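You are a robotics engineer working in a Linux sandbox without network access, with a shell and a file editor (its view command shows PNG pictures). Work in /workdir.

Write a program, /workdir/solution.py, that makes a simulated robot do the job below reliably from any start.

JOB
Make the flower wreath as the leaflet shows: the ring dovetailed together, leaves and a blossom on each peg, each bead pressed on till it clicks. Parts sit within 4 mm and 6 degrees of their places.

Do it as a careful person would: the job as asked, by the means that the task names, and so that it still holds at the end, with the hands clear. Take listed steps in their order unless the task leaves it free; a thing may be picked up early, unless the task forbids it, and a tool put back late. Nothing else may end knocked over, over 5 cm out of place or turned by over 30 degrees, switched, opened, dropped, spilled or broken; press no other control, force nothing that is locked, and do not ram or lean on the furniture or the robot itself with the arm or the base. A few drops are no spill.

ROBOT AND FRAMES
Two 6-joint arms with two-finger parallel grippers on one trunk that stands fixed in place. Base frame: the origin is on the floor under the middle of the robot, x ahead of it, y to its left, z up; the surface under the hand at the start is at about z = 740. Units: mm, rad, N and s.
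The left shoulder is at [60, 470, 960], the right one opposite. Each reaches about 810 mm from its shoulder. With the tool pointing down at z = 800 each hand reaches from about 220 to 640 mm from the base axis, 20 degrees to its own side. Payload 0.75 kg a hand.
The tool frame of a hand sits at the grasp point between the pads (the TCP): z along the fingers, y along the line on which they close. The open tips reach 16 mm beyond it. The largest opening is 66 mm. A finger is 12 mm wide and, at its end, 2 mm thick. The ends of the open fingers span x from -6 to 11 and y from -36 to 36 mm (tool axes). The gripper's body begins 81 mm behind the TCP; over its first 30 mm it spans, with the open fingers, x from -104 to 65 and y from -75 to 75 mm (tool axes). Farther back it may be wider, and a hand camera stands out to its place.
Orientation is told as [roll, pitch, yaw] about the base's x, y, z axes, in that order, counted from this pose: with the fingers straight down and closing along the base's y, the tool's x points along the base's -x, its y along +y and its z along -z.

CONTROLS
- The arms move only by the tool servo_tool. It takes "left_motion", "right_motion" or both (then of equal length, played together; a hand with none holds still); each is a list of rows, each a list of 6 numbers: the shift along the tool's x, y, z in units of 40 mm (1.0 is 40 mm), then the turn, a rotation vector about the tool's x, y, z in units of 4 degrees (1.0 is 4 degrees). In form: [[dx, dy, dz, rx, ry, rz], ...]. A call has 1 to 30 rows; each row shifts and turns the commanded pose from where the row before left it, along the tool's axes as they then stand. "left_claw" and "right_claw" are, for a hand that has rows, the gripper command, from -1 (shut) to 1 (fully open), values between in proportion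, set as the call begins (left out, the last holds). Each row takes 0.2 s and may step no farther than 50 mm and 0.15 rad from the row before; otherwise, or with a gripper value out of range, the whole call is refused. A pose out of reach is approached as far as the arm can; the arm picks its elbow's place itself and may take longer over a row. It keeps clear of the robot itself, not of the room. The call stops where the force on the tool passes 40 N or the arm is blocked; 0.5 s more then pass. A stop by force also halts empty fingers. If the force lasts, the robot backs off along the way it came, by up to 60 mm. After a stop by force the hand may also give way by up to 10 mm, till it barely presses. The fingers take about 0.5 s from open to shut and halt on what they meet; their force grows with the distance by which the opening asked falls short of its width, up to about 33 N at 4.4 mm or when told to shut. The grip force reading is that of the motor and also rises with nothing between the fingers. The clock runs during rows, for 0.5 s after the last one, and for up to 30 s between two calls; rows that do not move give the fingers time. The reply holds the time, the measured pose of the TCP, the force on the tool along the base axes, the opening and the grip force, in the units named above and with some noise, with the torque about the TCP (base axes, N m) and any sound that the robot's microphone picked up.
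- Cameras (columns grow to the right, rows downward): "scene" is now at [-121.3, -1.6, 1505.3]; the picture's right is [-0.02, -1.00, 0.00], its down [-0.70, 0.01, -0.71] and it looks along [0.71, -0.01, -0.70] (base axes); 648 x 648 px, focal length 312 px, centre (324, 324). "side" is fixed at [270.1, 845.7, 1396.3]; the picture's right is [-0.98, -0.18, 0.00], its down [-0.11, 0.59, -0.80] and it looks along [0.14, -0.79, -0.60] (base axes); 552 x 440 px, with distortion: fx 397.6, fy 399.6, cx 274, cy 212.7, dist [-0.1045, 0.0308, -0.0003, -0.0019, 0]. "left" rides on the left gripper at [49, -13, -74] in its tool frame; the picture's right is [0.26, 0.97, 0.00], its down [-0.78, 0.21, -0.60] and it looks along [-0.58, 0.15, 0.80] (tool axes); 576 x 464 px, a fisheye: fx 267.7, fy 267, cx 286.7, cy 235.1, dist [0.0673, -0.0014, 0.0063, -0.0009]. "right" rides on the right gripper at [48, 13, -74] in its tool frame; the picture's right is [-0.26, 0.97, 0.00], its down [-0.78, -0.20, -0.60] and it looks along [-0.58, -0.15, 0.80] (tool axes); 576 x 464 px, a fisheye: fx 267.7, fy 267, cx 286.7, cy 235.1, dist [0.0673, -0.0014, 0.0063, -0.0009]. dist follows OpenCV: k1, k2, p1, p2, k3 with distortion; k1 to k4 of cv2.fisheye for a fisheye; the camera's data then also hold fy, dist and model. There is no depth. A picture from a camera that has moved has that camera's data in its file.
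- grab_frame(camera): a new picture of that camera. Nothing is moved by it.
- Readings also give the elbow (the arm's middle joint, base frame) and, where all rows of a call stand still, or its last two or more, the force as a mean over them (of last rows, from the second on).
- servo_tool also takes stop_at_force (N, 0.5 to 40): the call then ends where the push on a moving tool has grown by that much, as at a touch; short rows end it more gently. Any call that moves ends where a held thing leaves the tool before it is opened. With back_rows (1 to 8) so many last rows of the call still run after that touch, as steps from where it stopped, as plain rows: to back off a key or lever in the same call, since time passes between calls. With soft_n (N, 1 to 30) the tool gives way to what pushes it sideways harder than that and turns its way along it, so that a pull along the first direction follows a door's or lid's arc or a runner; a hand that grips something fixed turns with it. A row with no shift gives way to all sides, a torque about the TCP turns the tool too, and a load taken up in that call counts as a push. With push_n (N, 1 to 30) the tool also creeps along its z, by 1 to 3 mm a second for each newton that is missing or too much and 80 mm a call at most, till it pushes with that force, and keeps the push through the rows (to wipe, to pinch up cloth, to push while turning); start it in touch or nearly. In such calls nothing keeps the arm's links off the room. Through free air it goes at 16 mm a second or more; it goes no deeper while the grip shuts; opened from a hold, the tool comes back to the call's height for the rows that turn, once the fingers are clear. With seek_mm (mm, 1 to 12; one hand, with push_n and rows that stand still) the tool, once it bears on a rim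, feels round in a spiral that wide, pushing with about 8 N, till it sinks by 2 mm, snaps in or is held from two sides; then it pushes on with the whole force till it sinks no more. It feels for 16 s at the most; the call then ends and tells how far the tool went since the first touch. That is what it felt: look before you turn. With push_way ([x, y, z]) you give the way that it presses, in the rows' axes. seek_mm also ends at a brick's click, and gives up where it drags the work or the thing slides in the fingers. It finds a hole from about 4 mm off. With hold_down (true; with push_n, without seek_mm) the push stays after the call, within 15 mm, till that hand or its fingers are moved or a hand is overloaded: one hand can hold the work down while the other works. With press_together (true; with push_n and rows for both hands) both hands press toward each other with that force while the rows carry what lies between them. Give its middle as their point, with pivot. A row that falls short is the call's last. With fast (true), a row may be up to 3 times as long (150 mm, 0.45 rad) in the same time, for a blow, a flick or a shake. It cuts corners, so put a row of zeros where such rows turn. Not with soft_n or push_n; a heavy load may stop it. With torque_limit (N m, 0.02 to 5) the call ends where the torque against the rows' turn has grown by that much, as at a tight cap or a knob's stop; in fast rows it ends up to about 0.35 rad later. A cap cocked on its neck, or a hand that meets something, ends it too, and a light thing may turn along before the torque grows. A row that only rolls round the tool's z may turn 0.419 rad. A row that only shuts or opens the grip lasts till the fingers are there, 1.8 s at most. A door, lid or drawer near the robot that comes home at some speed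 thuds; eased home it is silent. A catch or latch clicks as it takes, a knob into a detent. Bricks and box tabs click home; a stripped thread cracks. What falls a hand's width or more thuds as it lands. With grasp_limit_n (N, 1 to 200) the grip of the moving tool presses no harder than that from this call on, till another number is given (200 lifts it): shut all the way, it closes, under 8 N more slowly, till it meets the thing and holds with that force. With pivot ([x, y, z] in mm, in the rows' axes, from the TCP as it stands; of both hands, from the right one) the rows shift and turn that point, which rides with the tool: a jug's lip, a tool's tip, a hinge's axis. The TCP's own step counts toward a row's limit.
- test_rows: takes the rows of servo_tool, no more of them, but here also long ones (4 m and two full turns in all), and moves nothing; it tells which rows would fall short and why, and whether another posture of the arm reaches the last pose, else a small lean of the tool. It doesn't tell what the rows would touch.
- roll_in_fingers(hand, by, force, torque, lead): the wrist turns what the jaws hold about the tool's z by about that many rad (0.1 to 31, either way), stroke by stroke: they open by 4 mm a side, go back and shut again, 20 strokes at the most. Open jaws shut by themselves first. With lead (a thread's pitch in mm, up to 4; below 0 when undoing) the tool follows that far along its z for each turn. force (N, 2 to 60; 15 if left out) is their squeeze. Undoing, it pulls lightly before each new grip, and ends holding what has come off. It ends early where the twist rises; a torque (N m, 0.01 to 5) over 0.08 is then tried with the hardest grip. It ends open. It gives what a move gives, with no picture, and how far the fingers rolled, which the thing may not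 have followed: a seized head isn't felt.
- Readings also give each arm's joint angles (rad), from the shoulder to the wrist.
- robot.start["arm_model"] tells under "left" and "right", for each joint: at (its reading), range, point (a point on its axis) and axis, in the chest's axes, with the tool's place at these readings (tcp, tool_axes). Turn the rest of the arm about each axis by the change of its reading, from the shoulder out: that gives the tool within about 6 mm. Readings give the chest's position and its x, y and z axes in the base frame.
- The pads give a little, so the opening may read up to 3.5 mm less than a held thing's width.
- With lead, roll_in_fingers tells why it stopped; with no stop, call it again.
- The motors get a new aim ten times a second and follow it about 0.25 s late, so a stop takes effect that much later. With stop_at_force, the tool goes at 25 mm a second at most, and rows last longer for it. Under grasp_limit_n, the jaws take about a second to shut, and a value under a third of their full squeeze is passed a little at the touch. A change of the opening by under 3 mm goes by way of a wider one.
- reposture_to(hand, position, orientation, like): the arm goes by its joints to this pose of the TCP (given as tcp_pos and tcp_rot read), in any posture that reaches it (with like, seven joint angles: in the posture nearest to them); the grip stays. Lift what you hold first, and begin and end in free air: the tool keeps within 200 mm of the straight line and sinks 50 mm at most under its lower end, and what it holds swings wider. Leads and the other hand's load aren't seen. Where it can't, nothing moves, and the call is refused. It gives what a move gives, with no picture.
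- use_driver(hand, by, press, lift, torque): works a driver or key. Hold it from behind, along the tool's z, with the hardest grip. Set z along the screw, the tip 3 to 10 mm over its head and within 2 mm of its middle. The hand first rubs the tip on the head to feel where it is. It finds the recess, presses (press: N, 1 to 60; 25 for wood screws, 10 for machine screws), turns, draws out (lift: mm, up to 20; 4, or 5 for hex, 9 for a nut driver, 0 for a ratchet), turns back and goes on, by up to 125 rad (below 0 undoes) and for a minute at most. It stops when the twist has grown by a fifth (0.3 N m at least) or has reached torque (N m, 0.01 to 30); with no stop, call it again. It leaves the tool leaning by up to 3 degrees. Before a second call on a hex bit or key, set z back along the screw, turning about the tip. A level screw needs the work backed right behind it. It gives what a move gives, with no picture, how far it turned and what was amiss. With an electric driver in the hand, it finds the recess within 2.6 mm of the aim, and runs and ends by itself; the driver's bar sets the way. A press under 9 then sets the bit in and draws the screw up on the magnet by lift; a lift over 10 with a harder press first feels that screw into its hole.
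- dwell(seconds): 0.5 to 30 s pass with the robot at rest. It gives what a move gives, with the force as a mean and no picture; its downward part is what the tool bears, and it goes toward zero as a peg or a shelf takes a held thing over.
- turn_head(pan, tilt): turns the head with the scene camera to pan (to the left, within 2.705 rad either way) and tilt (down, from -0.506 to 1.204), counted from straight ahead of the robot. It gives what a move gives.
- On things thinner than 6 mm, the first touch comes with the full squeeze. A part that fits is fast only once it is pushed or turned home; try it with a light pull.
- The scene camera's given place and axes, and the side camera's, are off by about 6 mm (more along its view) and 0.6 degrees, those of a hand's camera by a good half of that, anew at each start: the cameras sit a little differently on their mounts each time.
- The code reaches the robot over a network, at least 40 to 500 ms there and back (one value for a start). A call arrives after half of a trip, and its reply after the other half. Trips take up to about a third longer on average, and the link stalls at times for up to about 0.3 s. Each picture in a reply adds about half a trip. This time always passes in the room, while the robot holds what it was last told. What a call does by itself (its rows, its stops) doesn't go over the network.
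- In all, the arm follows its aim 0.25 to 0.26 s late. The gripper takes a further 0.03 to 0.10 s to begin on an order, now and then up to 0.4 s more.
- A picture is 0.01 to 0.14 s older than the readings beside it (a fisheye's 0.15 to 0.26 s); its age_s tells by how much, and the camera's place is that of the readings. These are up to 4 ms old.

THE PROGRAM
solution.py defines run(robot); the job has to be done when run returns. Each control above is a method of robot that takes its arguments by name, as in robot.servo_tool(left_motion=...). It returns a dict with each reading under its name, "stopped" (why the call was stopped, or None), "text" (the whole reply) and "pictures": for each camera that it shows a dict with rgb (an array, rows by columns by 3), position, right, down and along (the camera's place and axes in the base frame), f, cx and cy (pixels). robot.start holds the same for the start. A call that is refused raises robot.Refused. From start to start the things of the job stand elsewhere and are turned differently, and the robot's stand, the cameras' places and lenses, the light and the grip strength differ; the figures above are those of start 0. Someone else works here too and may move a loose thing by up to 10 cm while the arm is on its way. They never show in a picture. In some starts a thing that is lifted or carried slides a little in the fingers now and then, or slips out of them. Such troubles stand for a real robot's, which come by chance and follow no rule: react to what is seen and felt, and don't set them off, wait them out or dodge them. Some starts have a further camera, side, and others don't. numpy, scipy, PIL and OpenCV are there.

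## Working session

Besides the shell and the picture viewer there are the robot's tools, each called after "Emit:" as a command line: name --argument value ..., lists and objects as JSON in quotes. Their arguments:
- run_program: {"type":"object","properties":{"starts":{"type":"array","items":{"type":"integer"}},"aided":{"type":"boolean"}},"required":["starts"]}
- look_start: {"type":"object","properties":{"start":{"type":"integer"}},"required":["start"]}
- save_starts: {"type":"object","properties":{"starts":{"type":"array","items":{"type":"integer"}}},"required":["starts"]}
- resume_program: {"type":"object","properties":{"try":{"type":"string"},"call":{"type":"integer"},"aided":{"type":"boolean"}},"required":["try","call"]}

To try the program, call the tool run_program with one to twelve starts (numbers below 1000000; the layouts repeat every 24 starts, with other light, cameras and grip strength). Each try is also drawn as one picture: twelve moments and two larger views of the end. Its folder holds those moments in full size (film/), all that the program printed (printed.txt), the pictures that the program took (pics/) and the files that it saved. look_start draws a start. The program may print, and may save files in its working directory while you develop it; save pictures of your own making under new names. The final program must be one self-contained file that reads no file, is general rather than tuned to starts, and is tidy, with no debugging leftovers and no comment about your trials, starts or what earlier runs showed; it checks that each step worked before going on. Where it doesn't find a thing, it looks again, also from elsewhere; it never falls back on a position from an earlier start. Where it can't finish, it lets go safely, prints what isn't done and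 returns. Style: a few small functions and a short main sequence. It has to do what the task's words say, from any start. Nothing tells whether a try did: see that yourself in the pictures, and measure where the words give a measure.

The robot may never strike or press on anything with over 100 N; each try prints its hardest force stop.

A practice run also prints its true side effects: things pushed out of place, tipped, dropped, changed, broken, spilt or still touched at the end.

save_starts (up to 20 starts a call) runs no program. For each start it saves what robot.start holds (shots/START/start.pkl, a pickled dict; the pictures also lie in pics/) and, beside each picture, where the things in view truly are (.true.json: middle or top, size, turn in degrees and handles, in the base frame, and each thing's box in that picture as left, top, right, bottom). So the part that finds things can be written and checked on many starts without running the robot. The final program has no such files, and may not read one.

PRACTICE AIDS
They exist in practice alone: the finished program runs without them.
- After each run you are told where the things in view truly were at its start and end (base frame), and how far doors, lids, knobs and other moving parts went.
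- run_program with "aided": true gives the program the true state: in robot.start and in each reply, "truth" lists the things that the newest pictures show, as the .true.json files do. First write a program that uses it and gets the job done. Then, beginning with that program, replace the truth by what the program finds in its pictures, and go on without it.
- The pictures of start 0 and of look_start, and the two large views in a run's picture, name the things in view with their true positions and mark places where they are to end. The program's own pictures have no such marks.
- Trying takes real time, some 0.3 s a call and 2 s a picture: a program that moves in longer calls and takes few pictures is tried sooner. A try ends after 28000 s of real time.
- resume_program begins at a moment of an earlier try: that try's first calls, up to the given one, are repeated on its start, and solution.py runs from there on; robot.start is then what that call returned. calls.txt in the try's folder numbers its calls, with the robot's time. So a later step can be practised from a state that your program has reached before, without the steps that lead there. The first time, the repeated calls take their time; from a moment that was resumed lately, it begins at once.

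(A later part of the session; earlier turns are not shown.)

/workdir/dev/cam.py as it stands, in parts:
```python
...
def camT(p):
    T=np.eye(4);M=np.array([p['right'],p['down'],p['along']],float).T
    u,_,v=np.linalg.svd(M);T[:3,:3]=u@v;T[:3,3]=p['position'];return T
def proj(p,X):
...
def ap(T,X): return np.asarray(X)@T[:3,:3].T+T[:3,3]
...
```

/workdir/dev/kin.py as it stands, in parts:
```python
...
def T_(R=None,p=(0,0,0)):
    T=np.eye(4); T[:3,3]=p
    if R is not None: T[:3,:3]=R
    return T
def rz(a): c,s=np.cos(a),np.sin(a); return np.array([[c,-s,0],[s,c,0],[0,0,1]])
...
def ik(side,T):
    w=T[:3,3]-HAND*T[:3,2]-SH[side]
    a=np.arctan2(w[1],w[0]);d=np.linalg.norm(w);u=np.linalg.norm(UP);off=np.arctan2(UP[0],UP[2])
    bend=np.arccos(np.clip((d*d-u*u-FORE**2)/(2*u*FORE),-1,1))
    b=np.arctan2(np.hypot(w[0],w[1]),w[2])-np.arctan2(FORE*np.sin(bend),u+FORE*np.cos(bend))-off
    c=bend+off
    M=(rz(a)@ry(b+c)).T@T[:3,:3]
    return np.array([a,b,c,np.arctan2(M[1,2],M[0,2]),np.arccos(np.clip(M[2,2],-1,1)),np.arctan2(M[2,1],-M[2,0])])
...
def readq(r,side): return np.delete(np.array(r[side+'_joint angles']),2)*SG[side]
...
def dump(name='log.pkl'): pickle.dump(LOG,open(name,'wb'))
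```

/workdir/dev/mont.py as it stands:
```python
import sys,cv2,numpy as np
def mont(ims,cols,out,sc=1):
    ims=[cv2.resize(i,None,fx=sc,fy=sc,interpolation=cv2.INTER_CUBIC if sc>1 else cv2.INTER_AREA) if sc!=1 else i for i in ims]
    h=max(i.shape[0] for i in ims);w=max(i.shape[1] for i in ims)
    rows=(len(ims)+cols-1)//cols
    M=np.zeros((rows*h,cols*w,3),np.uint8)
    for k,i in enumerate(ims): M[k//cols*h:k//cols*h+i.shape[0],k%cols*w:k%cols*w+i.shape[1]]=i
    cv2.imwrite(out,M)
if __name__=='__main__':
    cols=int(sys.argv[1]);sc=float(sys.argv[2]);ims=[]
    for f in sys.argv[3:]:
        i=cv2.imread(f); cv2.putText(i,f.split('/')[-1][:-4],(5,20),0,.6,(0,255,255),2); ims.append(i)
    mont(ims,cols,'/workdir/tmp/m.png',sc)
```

View /workdir/tmp/m.png

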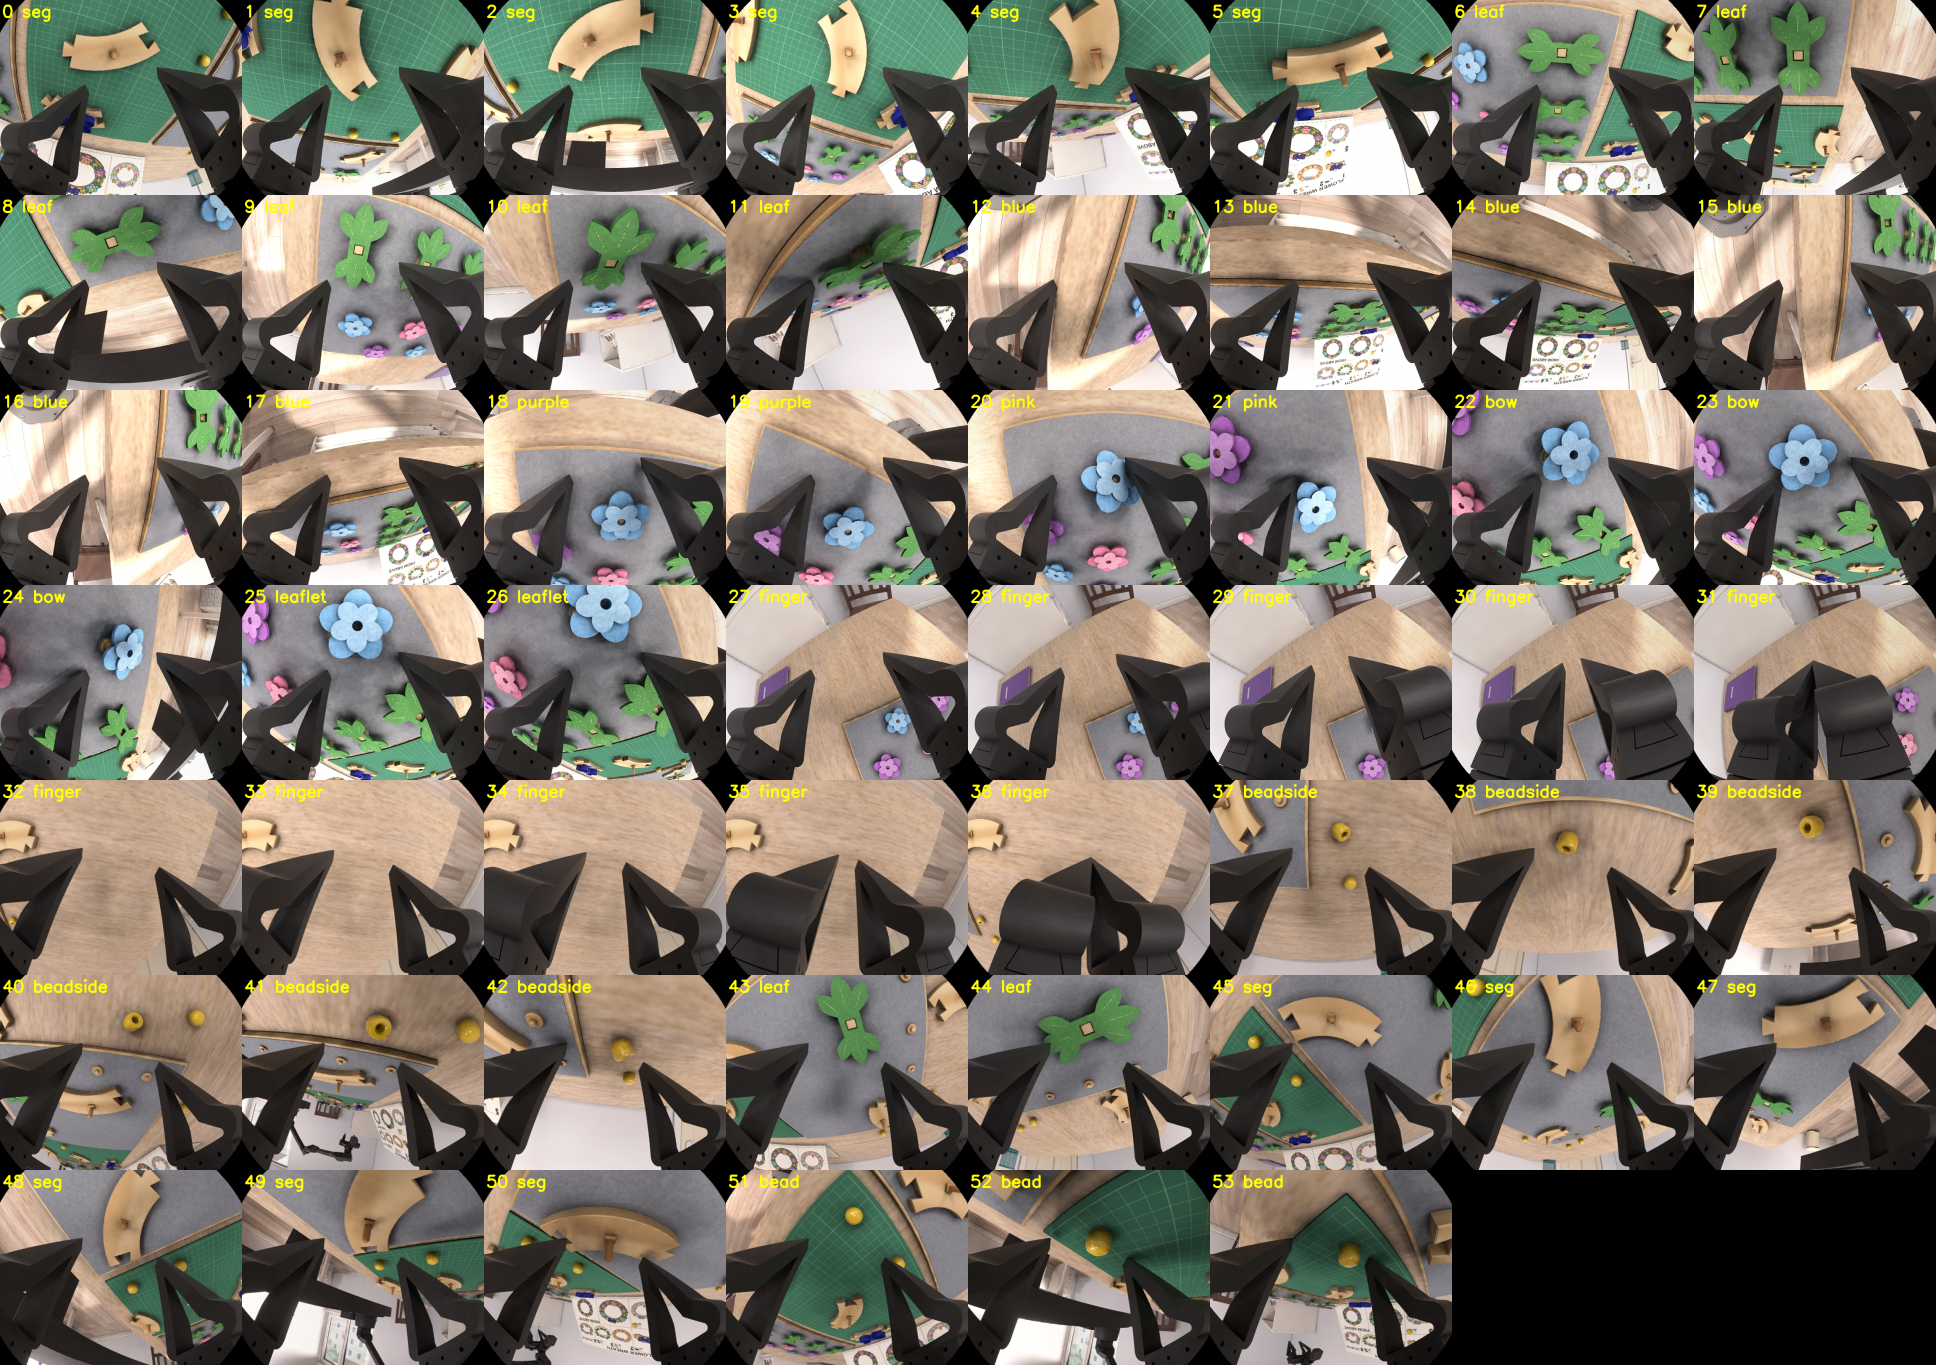

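```bash
cd /workdir && cat > tmp/j.py <<'EOF'
import sys; sys.path.insert(0,'dev')
from kin import *
from cam import *
from mont import *
np.set_printoptions(precision=2,suppress=True,linewidth=200)
L=pickle.load(open(f'runs/006_start24/log.pkl','rb'));n=0
for e in L:
    if e['kind']=='move' and 'out of reach' in e['r']['text'] and n<3:
        n+=1;print([l for l in e['r']['text'].split('\n') if 'reach' in l],readq(e['r'],'right'),ik('right',e['cmd']))
P=[e for e in L if e['kind']=='pic']
def crop(k,x,y,w,h,sc): return cv2.resize(P[k]['pic']['rgb'][y:y+h,x:x+w,::-1],None,fx=sc,fy=sc,interpolation=cv2.INTER_CUBIC)
mont([crop(2,130,0,300,200,3),crop(50,110,80,360,240,2.5),crop(5,130,40,300,200,3),crop(47,150,0,300,200,3),np.hstack([crop(41,285,85,75,100,6),crop(52,235,120,75,100,6)]),np.hstack([crop(42,295,130,75,100,6),crop(38,235,100,75,100,6)])],2,'tmp/m.png')
EOF
python3 tmp/j.py
```

```text
['right hand out of reach, approached as far as the arm can: row 9 (row 9: joint 6 at its end (1 is at the shoulder); short by 1.0 mm and 0.105 rad)'] [ 0.82  0.45  2.46 -1.96  0.74  3.05] [ 0.48  0.28  2.48 -3.14  0.21  3.14]
['right hand out of reach, approached as far as the arm can: row 26 (row 26: joint 6 at its end (1 is at the shoulder); short by 2.0 mm and 0.087 rad)'] [ 0.84  0.25  2.53 -1.81  0.7  -3.06] [ 0.48  0.09  2.46 -3.14  0.01 -3.14]
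['right hand out of reach, approached as far as the arm can: row 3 (row 3: joint 6 at its end (1 is at the shoulder); short by 3.0 mm and 0.052 rad)'] [ 0.35  0.14  2.74  2.51  0.21 -3.04] [ 0.18  0.22  2.24  0.    0.68 -2.67]
```

View /workdir/tmp/m.png

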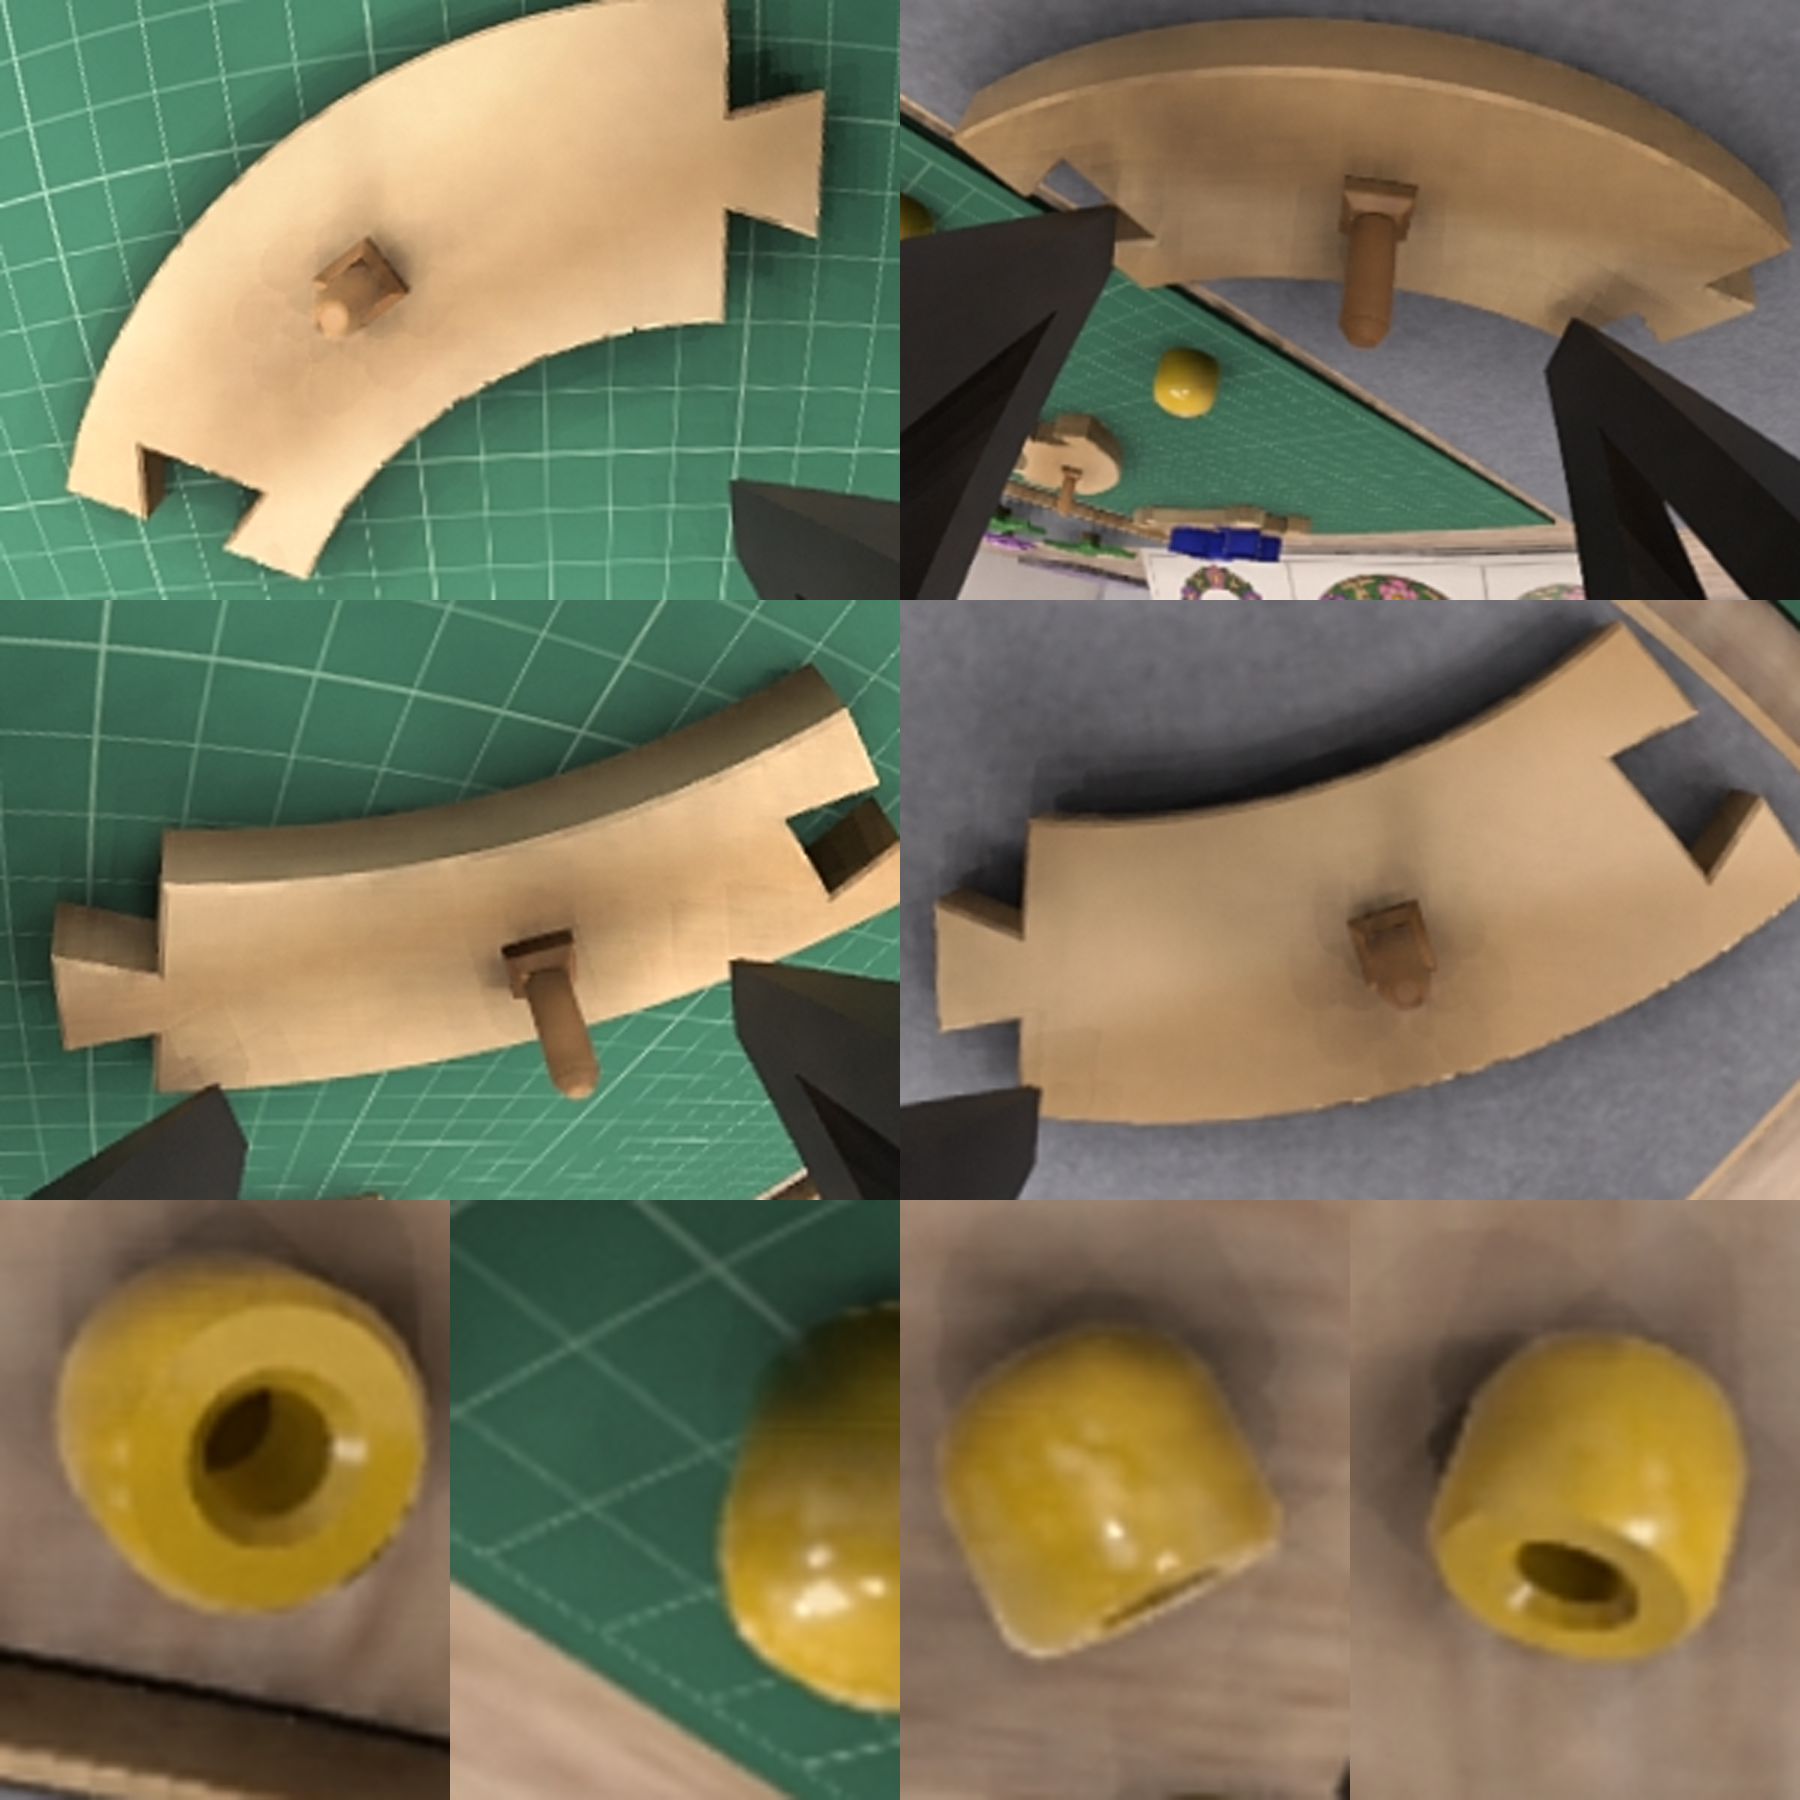

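```bash
cd /workdir
cat > tmp/c.py <<'EOF'
import sys; sys.path.insert(0,'dev')
from kin import *
from cam import *
np.set_printoptions(precision=2,suppress=True,linewidth=220)
def ch(c): c=np.asarray(c,float)+4; return np.array([np.log(c[0]/c[1]),np.log(c[1]/c[2]),np.log(c.mean())])
R={}
for s in range(24):
    d=pickle.load(open(f'shots/{s}/start.pkl','rb'));p=d['pictures']['scene'];Ti=np.linalg.inv(camT(p))
    th=json.load(open(f'shots/{s}/pics/000_scene.true.json'))['things']
    def col(X,r=2):
        u,v=proj(p,ap(Ti,X)).round().astype(int); return np.median(p['rgb'][v-r:v+r+1,u-r:u+r+1].reshape(-1,3),axis=0)
    Lf=sorted([t['centre'] for t in th if t['name']=='leaf spray' and t['centre'][1]<100]);B=sorted([t['centre'] for t in th if 'bloss' in t['name']])
    a=np.array(Lf[0])
    g=ch(col(a+[0,-190,-10]))
    out={'tray':g,'table':ch(col(a+[50,-330,-20],4)),'mat':ch(col(a+[30,110,-20]))}
    def boxbest(t,f):
        l,tp,r,b=t['box'];px=p['rgb'][tp:b,l:r].reshape(-1,3).astype(float);k=np.argsort(-f(px))[:max(3,len(px)//5)];return ch(np.median(px[k],axis=0))
    out['seg']=np.median([boxbest(t,lambda x:x[:,0]-x[:,2]) for t in th if t['name']=='ring segment'],axis=0)
    out['leaf']=np.median([boxbest(t,lambda x:x[:,1]-x[:,2]) for t in th if t['name']=='leaf spray'],axis=0)
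    out['bow']=[boxbest(t,lambda x:x[:,2]-x[:,1]) for t in th if t['name']=='bow segment'][0]
    Bs=sorted([t for t in th if 'bloss' in t['name']],key=lambda t:t['centre'][0])
    for n,t in zip(('blue','purple','pink'),Bs): out[n]=boxbest(t,lambda x:x.max(1)-x.min(1))
    for k,v in out.items(): R.setdefault(k,[]).append(np.r_[v,v-g,v-out['table']])
for k,v in R.items():
    v=np.array(v);print(k.ljust(7),np.median(v,0),'\n    lo ',np.percentile(v,5,axis=0),'\n    hi ',np.percentile(v,95,axis=0))
EOF
python3 tmp/c.py
```

```text
Traceback (most recent call last):
  File "/workdir/tmp/c.py", line 18, in <module>
    out['seg']=np.median([boxbest(t,lambda x:x[:,0]-x[:,2]) for t in th if t['name']=='ring segment'],axis=0)
                          ~~~~~~~^^^^^^^^^^^^^^^^^^^^^^^^^^
  File "/workdir/tmp/c.py", line 17, in boxbest
    l,tp,r,b=t['box'];px=p['rgb'][tp:b,l:r].reshape(-1,3).astype(float);k=np.argsort(-f(px))[:max(3,len(px)//5)];return ch(np.median(px[k],axis=0))
             ~^^^^^^^
KeyError: 'box'
```

```bash
cd /workdir && sed -i "s/\['things'\]$/['things'];th=[t for t in th if 'box' in t]/; s/if t\['name'\]=='bow segment'\]\[0\]/if t['name']=='bow segment'][0]/" tmp/c.py && python3 tmp/c.py
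```

```text
tray    [-0.   -0.05  4.78  0.    0.    0.   -0.17 -0.23 -0.14] 
    lo  [-0.05 -0.11  4.46  0.    0.    0.   -0.18 -0.24 -0.29] 
    hi  [ 0.07  0.01  5.2   0.    0.    0.   -0.15 -0.22  0.16]
table   [0.17 0.17 4.91 0.17 0.23 0.14 0.   0.   0.  ] 
    lo  [ 0.13  0.13  4.75  0.15  0.22 -0.16  0.    0.    0.  ] 
    hi  [0.23 0.25 5.18 0.18 0.24 0.29 0.   0.   0.  ]
mat     [-0.49  0.21  4.39 -0.52  0.28 -0.37 -0.69  0.05 -0.53] 
    lo  [-0.58  0.13  4.19 -0.55  0.2  -0.71 -0.72 -0.03 -0.86] 
    hi  [ 0.2   0.26  5.03  0.16  0.29  0.24 -0.02  0.07  0.12]
seg     [0.21 0.34 5.02 0.21 0.38 0.27 0.04 0.15 0.11] 
    lo  [ 0.16  0.28  4.79  0.17  0.36 -0.12  0.01  0.13 -0.19] 
    hi  [0.26 0.39 5.25 0.23 0.4  0.36 0.06 0.17 0.23]
leaf    [-0.45  0.54  4.48 -0.45  0.59 -0.26 -0.62  0.36 -0.41] 
    lo  [-0.49  0.48  4.3  -0.47  0.58 -0.53 -0.63  0.35 -0.54] 
    hi  [-0.38  0.6   4.74 -0.43  0.61 -0.17 -0.6   0.38 -0.32]
bow     [ 0.16 -0.69  3.9   0.16 -0.66 -0.88 -0.   -0.89 -1.04] 
    lo  [-0.09 -1.28  3.66 -0.06 -1.17 -1.29 -0.23 -1.41 -1.24] 
    hi  [ 0.31 -0.35  4.29  0.27 -0.31 -0.54  0.08 -0.53 -0.7 ]
blue    [-0.3  -0.22  5.01 -0.3  -0.16  0.21 -0.47 -0.39  0.1 ] 
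    lo  [-0.34 -0.27  4.7  -0.32 -0.19  0.06 -0.49 -0.41 -0.13] 
    hi  [-0.22 -0.14  5.32 -0.26 -0.14  0.28 -0.43 -0.36  0.21]
purple  [ 0.42 -0.52  4.88  0.43 -0.46  0.12  0.26 -0.69 -0.03] 
    lo  [ 0.35 -0.57  4.67  0.38 -0.49  0.    0.22 -0.72 -0.09] 
    hi  [ 0.47 -0.41  5.24  0.45 -0.42  0.2   0.28 -0.64  0.16]
pink    [ 0.49 -0.19  5.01  0.49 -0.14  0.25  0.32 -0.37  0.1 ] 
    lo  [ 0.42 -0.25  4.8   0.37 -0.15  0.03  0.23 -0.38  0.01] 
    hi  [ 0.54 -0.12  5.28  0.53 -0.12  0.32  0.36 -0.35  0.2 ]
```

```bash
cd /workdir && cat > dev/fitseg.py <<'EOF'
import sys; sys.path.insert(0,'/workdir/dev')
from kin import *
from cam import *
from mont import *
from scipy.optimize import least_squares
from scipy.ndimage import map_coordinates
np.set_printoptions(precision=2,suppress=True,linewidth=220)
inv=np.linalg.inv
def ortho(p,T,c,half,res,z):
    g=np.arange(-half,half+1e-6,res);X=np.stack(np.broadcast_arrays(c[0]+g[None,:],c[1]-g[:,None],z),-1)
    uv=proj(p,ap(inv(T),X)).astype(np.float32);return cv2.remap(p['rgb'],uv[...,0],uv[...,1],cv2.INTER_CUBIC)
N=['ri','ro','th','gt','gs','tl','tn','tw','sl','sn','sw','rt','rs']
S0=np.array([74,116,9,.3,.3,12,6,9,12.5,6.5,9.5,95,95.])
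def corners(S):
    ri,ro,th,gt,gs,tl,tn,tw,sl,sn,sw,rt,rs=S
    def E(a,r,t): return np.array([r*np.cos(a)-t*np.sin(a),r*np.sin(a)+t*np.cos(a)])
    h=np.pi/6
    P=[E(a,ro,0) for a in np.linspace(-h+gt/ro,h-gs/ro,41)]+[E(h,rs+sn,-gs),E(h,rs+sw,-sl),E(h,rs-sw,-sl),E(h,rs-sn,-gs)]
    P+=[E(a,ri,0) for a in np.linspace(h-gs/ri,-h+gt/ri,31)]+[E(-h,rt-tn,gt),E(-h,rt-tw,-tl),E(-h,rt+tw,-tl),E(-h,rt+tn,gt)]
    return np.array(P)-[95,0]
C0=corners(S0);ln=np.linalg.norm(np.roll(C0,-1,0)-C0,axis=1)
IDX=np.concatenate([[i]*(1 if l<5 else 6) for i,l in enumerate(ln)]);FR=np.concatenate([[.5] if l<5 else np.linspace(.15,.85,6) for l in ln])
def samples(S):
    C=corners(S);D=np.roll(C,-1,0)-C;P=C[IDX]+D[IDX]*FR[:,None];t=D[IDX]/np.linalg.norm(D[IDX],axis=1)[:,None]
    n=len(P);return np.vstack([np.c_[P,np.full(n,S[2])],np.c_[P,np.zeros(n)]]),np.tile(np.c_[t,np.zeros(n)],(2,1))
def dT(x): return T_(Rot.from_rotvec(x[3:]).as_matrix(),x[:3])
def measure(p,T,S,L):
    X,t=samples(S);o=np.c_[t[:,1],-t[:,0],t[:,2]];n=len(X)//2;C=inv(T)[:3,3]
    front=((C-X)*o).sum(1)>0;u=proj(p,ap(T,X));tt=proj(p,ap(T,X+.1*t))-u;nn=np.c_[-tt[:,1],tt[:,0]]/np.linalg.norm(tt,axis=1)[:,None]
    gap=np.tile(np.abs(((u[:n]-u[n:])*nn[:n]).sum(1)),2);top=np.arange(2*n)<n
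    ok=(top&~front)|(front&(gap>4))
    Cn=corners(S).astype(np.float32)
    for i in np.where(ok&~top)[0]:
        for f in(.3,.6,1):
            Y=X[i]+(C-X[i])*f*S[2]/(C[2])
            if cv2.pointPolygonTest(Cn,(float(Y[0]),float(Y[1])),True)>-.2: ok[i]=False
    s=np.arange(-L-2,L+2.01,.25);G=u[:,None]+nn[:,None]*s[None,:,None]
    I=np.stack([map_coordinates(p['rgb'][...,c].astype(float),[G[...,1],G[...,0]],order=1) for c in range(3)],-1)
    D=I[:,:-6]-I[:,6:];s=s[3:-3];g=np.linalg.norm(D,axis=-1)
    sil=~(top&front);red=np.log((I[...,0]+8)/(I[...,1]+I[...,2]+16));pol=red[:,:-6]-red[:,6:]
    g2=g*np.where(sil[:,None],np.clip(pol/.03,0,1),1)*(np.abs(s)<=np.where(front,np.minimum(L,gap/2),L)[:,None])
    k=g2.argmax(1).clip(3,len(s)-4);r=np.arange(len(k));W=np.stack([g[r,k+j] for j in range(-3,4)],1);W=W-W.min(1)[:,None]+1e-6
    d=s[k]+(W*np.arange(-3,4)).sum(1)/W.sum(1)*.25
    fing=cv2.dilate(((p['rgb'].max(2)<75)&(np.ptp(p['rgb'],axis=2)<12)).astype(np.uint8)*(np.arange(464)>155)[:,None].astype(np.uint8),np.ones((9,9)))
    ok&=(g2[r,k]>12)&(u[:,1]>5)&(map_coordinates(fing,[u[:,1],u[:,0]],order=0,cval=1)==0)
    return np.where(ok)[0],(u+nn*d[:,None])[ok],nn[ok]
def init(p,c,yaw,z):
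    T=camT(p);o=ortho(p,T,c,110,1,z+9).astype(np.float32);w=np.clip((o[...,0]-o[...,2])/(o.sum(2)+10)*10,0,1);best=(-1e9,)
    for a in yaw+np.radians(np.arange(-8,9,2)):
      for sc in(.9,.95,1,1.05,1.1):
        m=np.zeros((161,161),np.float32);Q=C0@rz(a)[:2,:2].T*sc;cv2.fillPoly(m,[(np.c_[80+Q[:,0],80-Q[:,1]]*16).astype(np.int32)],1,shift=4)
        m-=cv2.GaussianBlur(m,(0,0),4);r=cv2.matchTemplate(w,m,cv2.TM_CCORR);_,v,_,l=cv2.minMaxLoc(r)
        if v>best[0]:best=(v,a,l)
    return inv(T)@T_(rz(best[1]),[c[0]+best[2][0]-30,c[1]-best[2][1]+30,z])
if __name__=='__main__':
    V=[]
    for s in(0,24,48):
        P=[e for e in pickle.load(open(f'runs/006_start{s}/log.pkl','rb')) if e['kind']=='pic']
        for k in list(range(6))+list(range(45,51)):
            c,yaw,z=([477,-112],-59,743) if k<6 else([392,114],50,750)
            V.append(dict(s=s,k=k,p=P[k]['pic'],r=P[k]['r'],side=P[k]['side'],T=init(P[k]['pic'],c,np.radians(yaw+(90 if k<6 else -90)),z)))
    S=S0.copy()
    for it,L in enumerate((12,8,6,5,4,3,2,2,1.5)):
        for v in V:
            v['m']=i,e,n=measure(v['p'],v['T'],S,L);X=samples(S)[0][i]
            x=least_squares(lambda x:((proj(v['p'],ap(v['T']@dT(x),X))-e)*n).sum(1),np.zeros(6),loss='cauchy',f_scale=L/5).x;v['T']=v['T']@dT(x)
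        if it>=1:
          for rep in range(4):
            H=np.zeros((len(S),)*2);b=np.zeros(len(S));X=samples(S)[0];Xs=[samples(S+1e-3*np.eye(len(S))[j])[0] for j in range(len(S))]
            for v in V:
                i,e,n=v['m'];f=lambda T,X:((proj(v['p'],ap(T,X[i]))-e)*n).sum(1);r=f(v['T'],X);w=1/np.sqrt(1+(r/(L/5))**2)
                Jp=np.stack([(f(v['T']@dT(1e-5*np.eye(6)[j]),X)-r)/1e-5 for j in range(6)],1)*w[:,None];Js=np.stack([(f(v['T'],Y)-r)/1e-3 for Y in Xs],1)*w[:,None]
                A=np.linalg.pinv(Jp);v['u']=(A,Js,r*w);Jr=Js-Jp@(A@Js);H+=Jr.T@Jr;b+=Jr.T@(r*w);v['rms']=np.median(abs(r))*1.48
            c=np.zeros(len(S));c[:2]=.5;H+=1e6*np.outer(c,c);b+=1e6*c*(c@S-95);d=-np.linalg.solve(H,b);S=S+d
            for v in V: A,Js,r=v['u'];v['T']=v['T']@dT(-A@(r+Js@d))
    print(dict(zip(N,S.round(2).tolist())));print(np.array([v['rms'] for v in V]))
    ims=[]
    for v in V:
        W=camT(v['p'])@v['T'];print(v['s'],v['k'],W[:3,3],np.degrees(Rot.from_matrix(W[:3,:3]).as_euler('zyx'))[::-1])
        if v['s']==24 and v['k'] in(1,2):
            o=ortho(v['p'],inv(v['T']),(0,0),100,.25,0);g=o[...,1].astype(np.float32);g=(g-cv2.medianBlur(o[...,1],15))*(cv2.erode((o[...,0]<.85*o[...,1]).astype(np.uint8),np.ones((3,3))));F=np.abs(np.fft.fft2(g,(8192,8192))[:260,:260]);yy,xx=np.mgrid[:260,:260];F[np.hypot(yy,xx)<170]=0;k=np.unravel_index(F.argmax(),F.shape);print('grid pitch',8192*.25/np.hypot(*k))
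    pickle.dump((S,V),open('tmp/segfit.pkl','wb'))
EOF
time python3 dev/fitseg.py
```

```text
{'ri': 73.97, 'ro': 116.03, 'th': 8.39, 'gt': 0.26, 'gs': 0.14, 'tl': 12.01, 'tn': 5.91, 'tw': 9.47, 'sl': 12.28, 'sn': 6.61, 'sw': 10.11, 'rt': 94.97, 'rs': 95.06}
[0.18 0.18 0.15 0.17 0.16 0.4  1.35 0.31 1.33 1.37 1.03 0.62 0.17 0.19 0.2  0.17 0.17 1.1  1.29 0.82 1.03 1.12 1.29 2.   0.2  0.21 0.17 0.21 0.18 0.8  1.22 1.   0.39 1.14 1.9  1.13]
0 0 [ 485.28 -121.89  743.65] [-5.15 -1.19 34.99]
0 1 [ 488.76 -110.83  744.09] [-4.18 -1.63 35.51]
0 2 [ 482.13 -105.74  742.98] [-3.78 -1.32 35.68]
0 3 [ 475.37 -117.67  741.47] [-4.4  -0.39 35.29]
0 4 [ 480.87 -110.86  749.14] [-4.91 -1.13 33.97]
0 5 [ 468.11 -118.33  742.88] [-1.97 -4.76 34.55]
0 45 [401.8  125.94 766.38] [-40.81  -0.96 -32.13]
0 46 [397.94 128.24 752.79] [-11.02  -4.74 -35.5 ]
0 47 [382.9  110.12 759.32] [ -2.15 -21.73 -53.29]
0 48 [385.21 125.96 802.91] [ 32.48  38.94 -71.57]
0 49 [403.27 130.25 761.85] [ 18.04  14.01 -33.65]
0 50 [398.55 130.86 756.26] [-10.26   3.83 -39.58]
24 0 [ 482.86 -115.47  739.88] [-4.21 -0.88 34.93]
24 1 [ 483.52 -111.11  742.35] [-3.86 -1.46 35.3 ]
grid pitch 9.926671117909741
24 2 [ 482.64 -110.91  740.44] [-4.43 -0.26 35.51]
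grid pitch 9.90992233461379
24 3 [ 481.8  -113.7   738.99] [-4.65 -0.82 35.04]
24 4 [ 487.47 -107.45  748.08] [-5.1  -1.65 33.94]
24 5 [ 466.93 -112.42  744.32] [-0.45  2.51 44.5 ]
24 45 [384.37 114.94 785.18] [-16.44 -58.73 -68.05]
24 46 [397.74 123.22 759.67] [ -7.11   0.02 -35.62]
24 47 [388.01  98.72 796.04] [-33.71 -51.33 -95.28]
24 48 [398.44 127.86 786.27] [-21.77 -41.86 -55.68]
24 49 [406.33 131.15 762.68] [-20.97 -21.94 -43.21]
24 50 [399.07 121.77 749.53] [ -3.53  -7.32 -41.79]
48 0 [ 483.9  -116.17  746.75] [-4.85 -1.71 34.59]
48 1 [ 482.6  -110.94  747.36] [-4.15 -1.98 35.17]
48 2 [ 479.8  -110.53  745.67] [-4.43 -0.56 35.5 ]
48 3 [ 480.09 -116.83  744.31] [-4.57 -1.07 35.05]
48 4 [ 483.88 -108.14  752.98] [-4.96 -1.36 33.65]
48 5 [ 464.56 -115.29  748.29] [-0.89  2.54 44.7 ]
48 45 [373.83 102.93 801.18] [-32.07 -67.59 -91.05]
48 46 [397.48 119.69 777.55] [-40.64  -1.07 -35.71]
48 47 [405.81 135.63 754.52] [ -5.48  29.09 -39.88]
48 48 [402.31 137.36 793.27] [-37.45 -38.33 -43.09]
48 49 [387.48 113.8  759.22] [  9.8    9.4  -47.84]
48 50 [390.01 122.   756.07] [ -3.1   -0.2  -44.17]
real	0m16.559s
user	0m15.298s
sys	0m1.394s
```

```bash
cd /workdir && sed -i 's/np.radians(yaw+(90 if k<6 else -90))/np.radians(yaw+90)/' dev/fitseg.py && python3 - <<'EOF'
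s=open('dev/fitseg.py').read()
s=s.replace("    T=camT(p);o=ortho","    T=E@camT(p);o=ortho").replace("def init(p,c,yaw,z):","def init(p,c,yaw,z,E):")
s=s.replace("np.radians(yaw+90),z)))","np.radians(yaw+90),z,E)))").replace("            V.append(dict(s=s","            t=T_(None,P[k]['r'][P[k]['side']+'_tcp_pos']);E=t@T_(Rot.from_rotvec(np.radians([4.3,1.2,-4]) if k<6 else [0,0,0]).as_matrix())@inv(t)\n            V.append(dict(s=s")
open('dev/fitseg.py','w').write(s)
EOF
python3 dev/fitseg.py
```

```text
{'ri': 74.06, 'ro': 115.94, 'th': 8.6, 'gt': 0.27, 'gs': 0.49, 'tl': 11.97, 'tn': 5.91, 'tw': 9.46, 'sl': 12.6, 'sn': 6.59, 'sw': 10.1, 'rt': 94.96, 'rs': 94.96}
[0.18 0.18 0.16 0.18 0.55 0.42 0.15 0.2  0.19 0.23 0.21 0.32 0.17 0.18 0.2  0.17 0.17 0.65 0.12 0.2  0.24 0.22 0.22 0.65 0.19 0.2  0.19 0.21 0.17 0.21 0.18 0.29 0.33 0.38 0.35 0.19]
0 0 [ 485.05 -121.74  743.93] [-5.16 -1.27 35.06]
0 1 [ 488.52 -110.8   744.45] [-4.29 -2.16 35.46]
0 2 [ 482.08 -105.65  743.21] [-3.84 -1.39 35.79]
0 3 [ 475.24 -117.44  741.77] [-4.29 -0.45 35.39]
0 4 [ 482.19 -112.55  749.2 ] [-3.3  -1.75 33.06]
0 5 [ 461.91 -109.01  741.15] [-1.65 -5.53 41.23]
0 45 [385.9  111.3  748.39] [ -1.16   1.43 141.63]
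0 46 [385.42 115.76 749.54] [ -1.85   0.58 141.75]
0 47 [382.15 115.48 749.3 ] [ -1.91   0.9  142.04]
0 48 [382.28 109.73 747.62] [ -1.57   1.01 141.85]
0 49 [386.56 108.5  753.13] [ -2.32   0.44 141.9 ]
0 50 [386.53 124.31 755.49] [ -9.07   1.89 133.4 ]
24 0 [ 482.64 -115.35  740.18] [-4.33 -0.98 34.97]
24 1 [ 483.39 -111.09  742.57] [-3.95 -1.48 35.37]
grid pitch 9.885533123936957
24 2 [ 482.59 -110.79  740.69] [-4.4  -0.4  35.63]
grid pitch 9.844674889503198
24 3 [ 481.65 -113.47  739.34] [-4.48 -0.93 35.13]
24 4 [ 487.19 -107.14  748.15] [-4.99 -1.79 34.05]
24 5 [ 455.24 -102.63  743.81] [-2.34 -4.13 43.73]
24 45 [381.94 112.67 757.78] [ -2.29   1.25 141.23]
24 46 [384.87 109.64 759.09] [ -2.04   0.84 141.43]
24 47 [387.97 110.41 758.68] [ -1.74   0.6  141.57]
24 48 [384.92 115.03 757.05] [ -2.54   1.09 141.27]
24 49 [392.6  116.81 757.84] [ -2.22   0.63 141.38]
24 50 [386.44 113.7  749.41] [ -5.59 -16.62 149.76]
48 0 [ 483.68 -116.03  747.  ] [-4.94 -1.76 34.66]
48 1 [ 482.46 -110.91  747.56] [-4.18 -2.02 35.25]
48 2 [ 479.73 -110.4   745.86] [-4.51 -0.55 35.63]
48 3 [ 479.94 -116.59  744.62] [-4.47 -1.08 35.14]
48 4 [ 483.59 -107.81  753.03] [-4.92 -1.41 33.73]
48 5 [ 468.85 -103.27  741.19] [-4.56 -1.68 38.05]
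48 45 [383.98 112.17 752.12] [ -0.8    1.25 141.39]
48 46 [385.9  115.27 753.22] [ -1.84   0.96 141.46]
48 47 [384.06 116.39 752.96] [ -1.98   0.31 141.58]
48 48 [379.17 113.11 760.95] [  9.27  12.96 141.37]
48 49 [387.04 112.64 755.73] [ -1.61   0.62 141.99]
48 50 [388.53 118.37 753.81] [ -1.24   0.64 142.53]
```

```bash
cd /workdir
cat > tmp/o.py <<'EOF'
import sys; sys.path.insert(0,'dev')
from fitseg import *
P=[e for e in pickle.load(open(f'runs/006_start24/log.pkl','rb')) if e['kind']=='pic']
def TT(k):
    t=T_(None,P[k]['r'][P[k]['side']+'_tcp_pos']);E=t@T_(Rot.from_rotvec(np.radians([4.3,.2,-4]) if k<32 else np.radians([1.8,-.9,-1.6])).as_matrix())@inv(t);return E@camT(P[k]['pic'])
ims=[ortho(P[6]['pic'],TT(6),(380,-310),60,.15,764),ortho(P[7]['pic'],TT(7),(380,-306),60,.15,764)]
def crop(k,x,y,w,h,sc): return cv2.resize(P[k]['pic']['rgb'][y:y+h,x:x+w],None,fx=sc,fy=sc,interpolation=cv2.INTER_CUBIC)
ims+=[crop(25,170,0,200,200,4),crop(18,240,220,160,160,5)]
mont([i[...,::-1] for i in ims],2,'tmp/m.png')
EOF
python3 tmp/o.py
```

```text
(no output)
```

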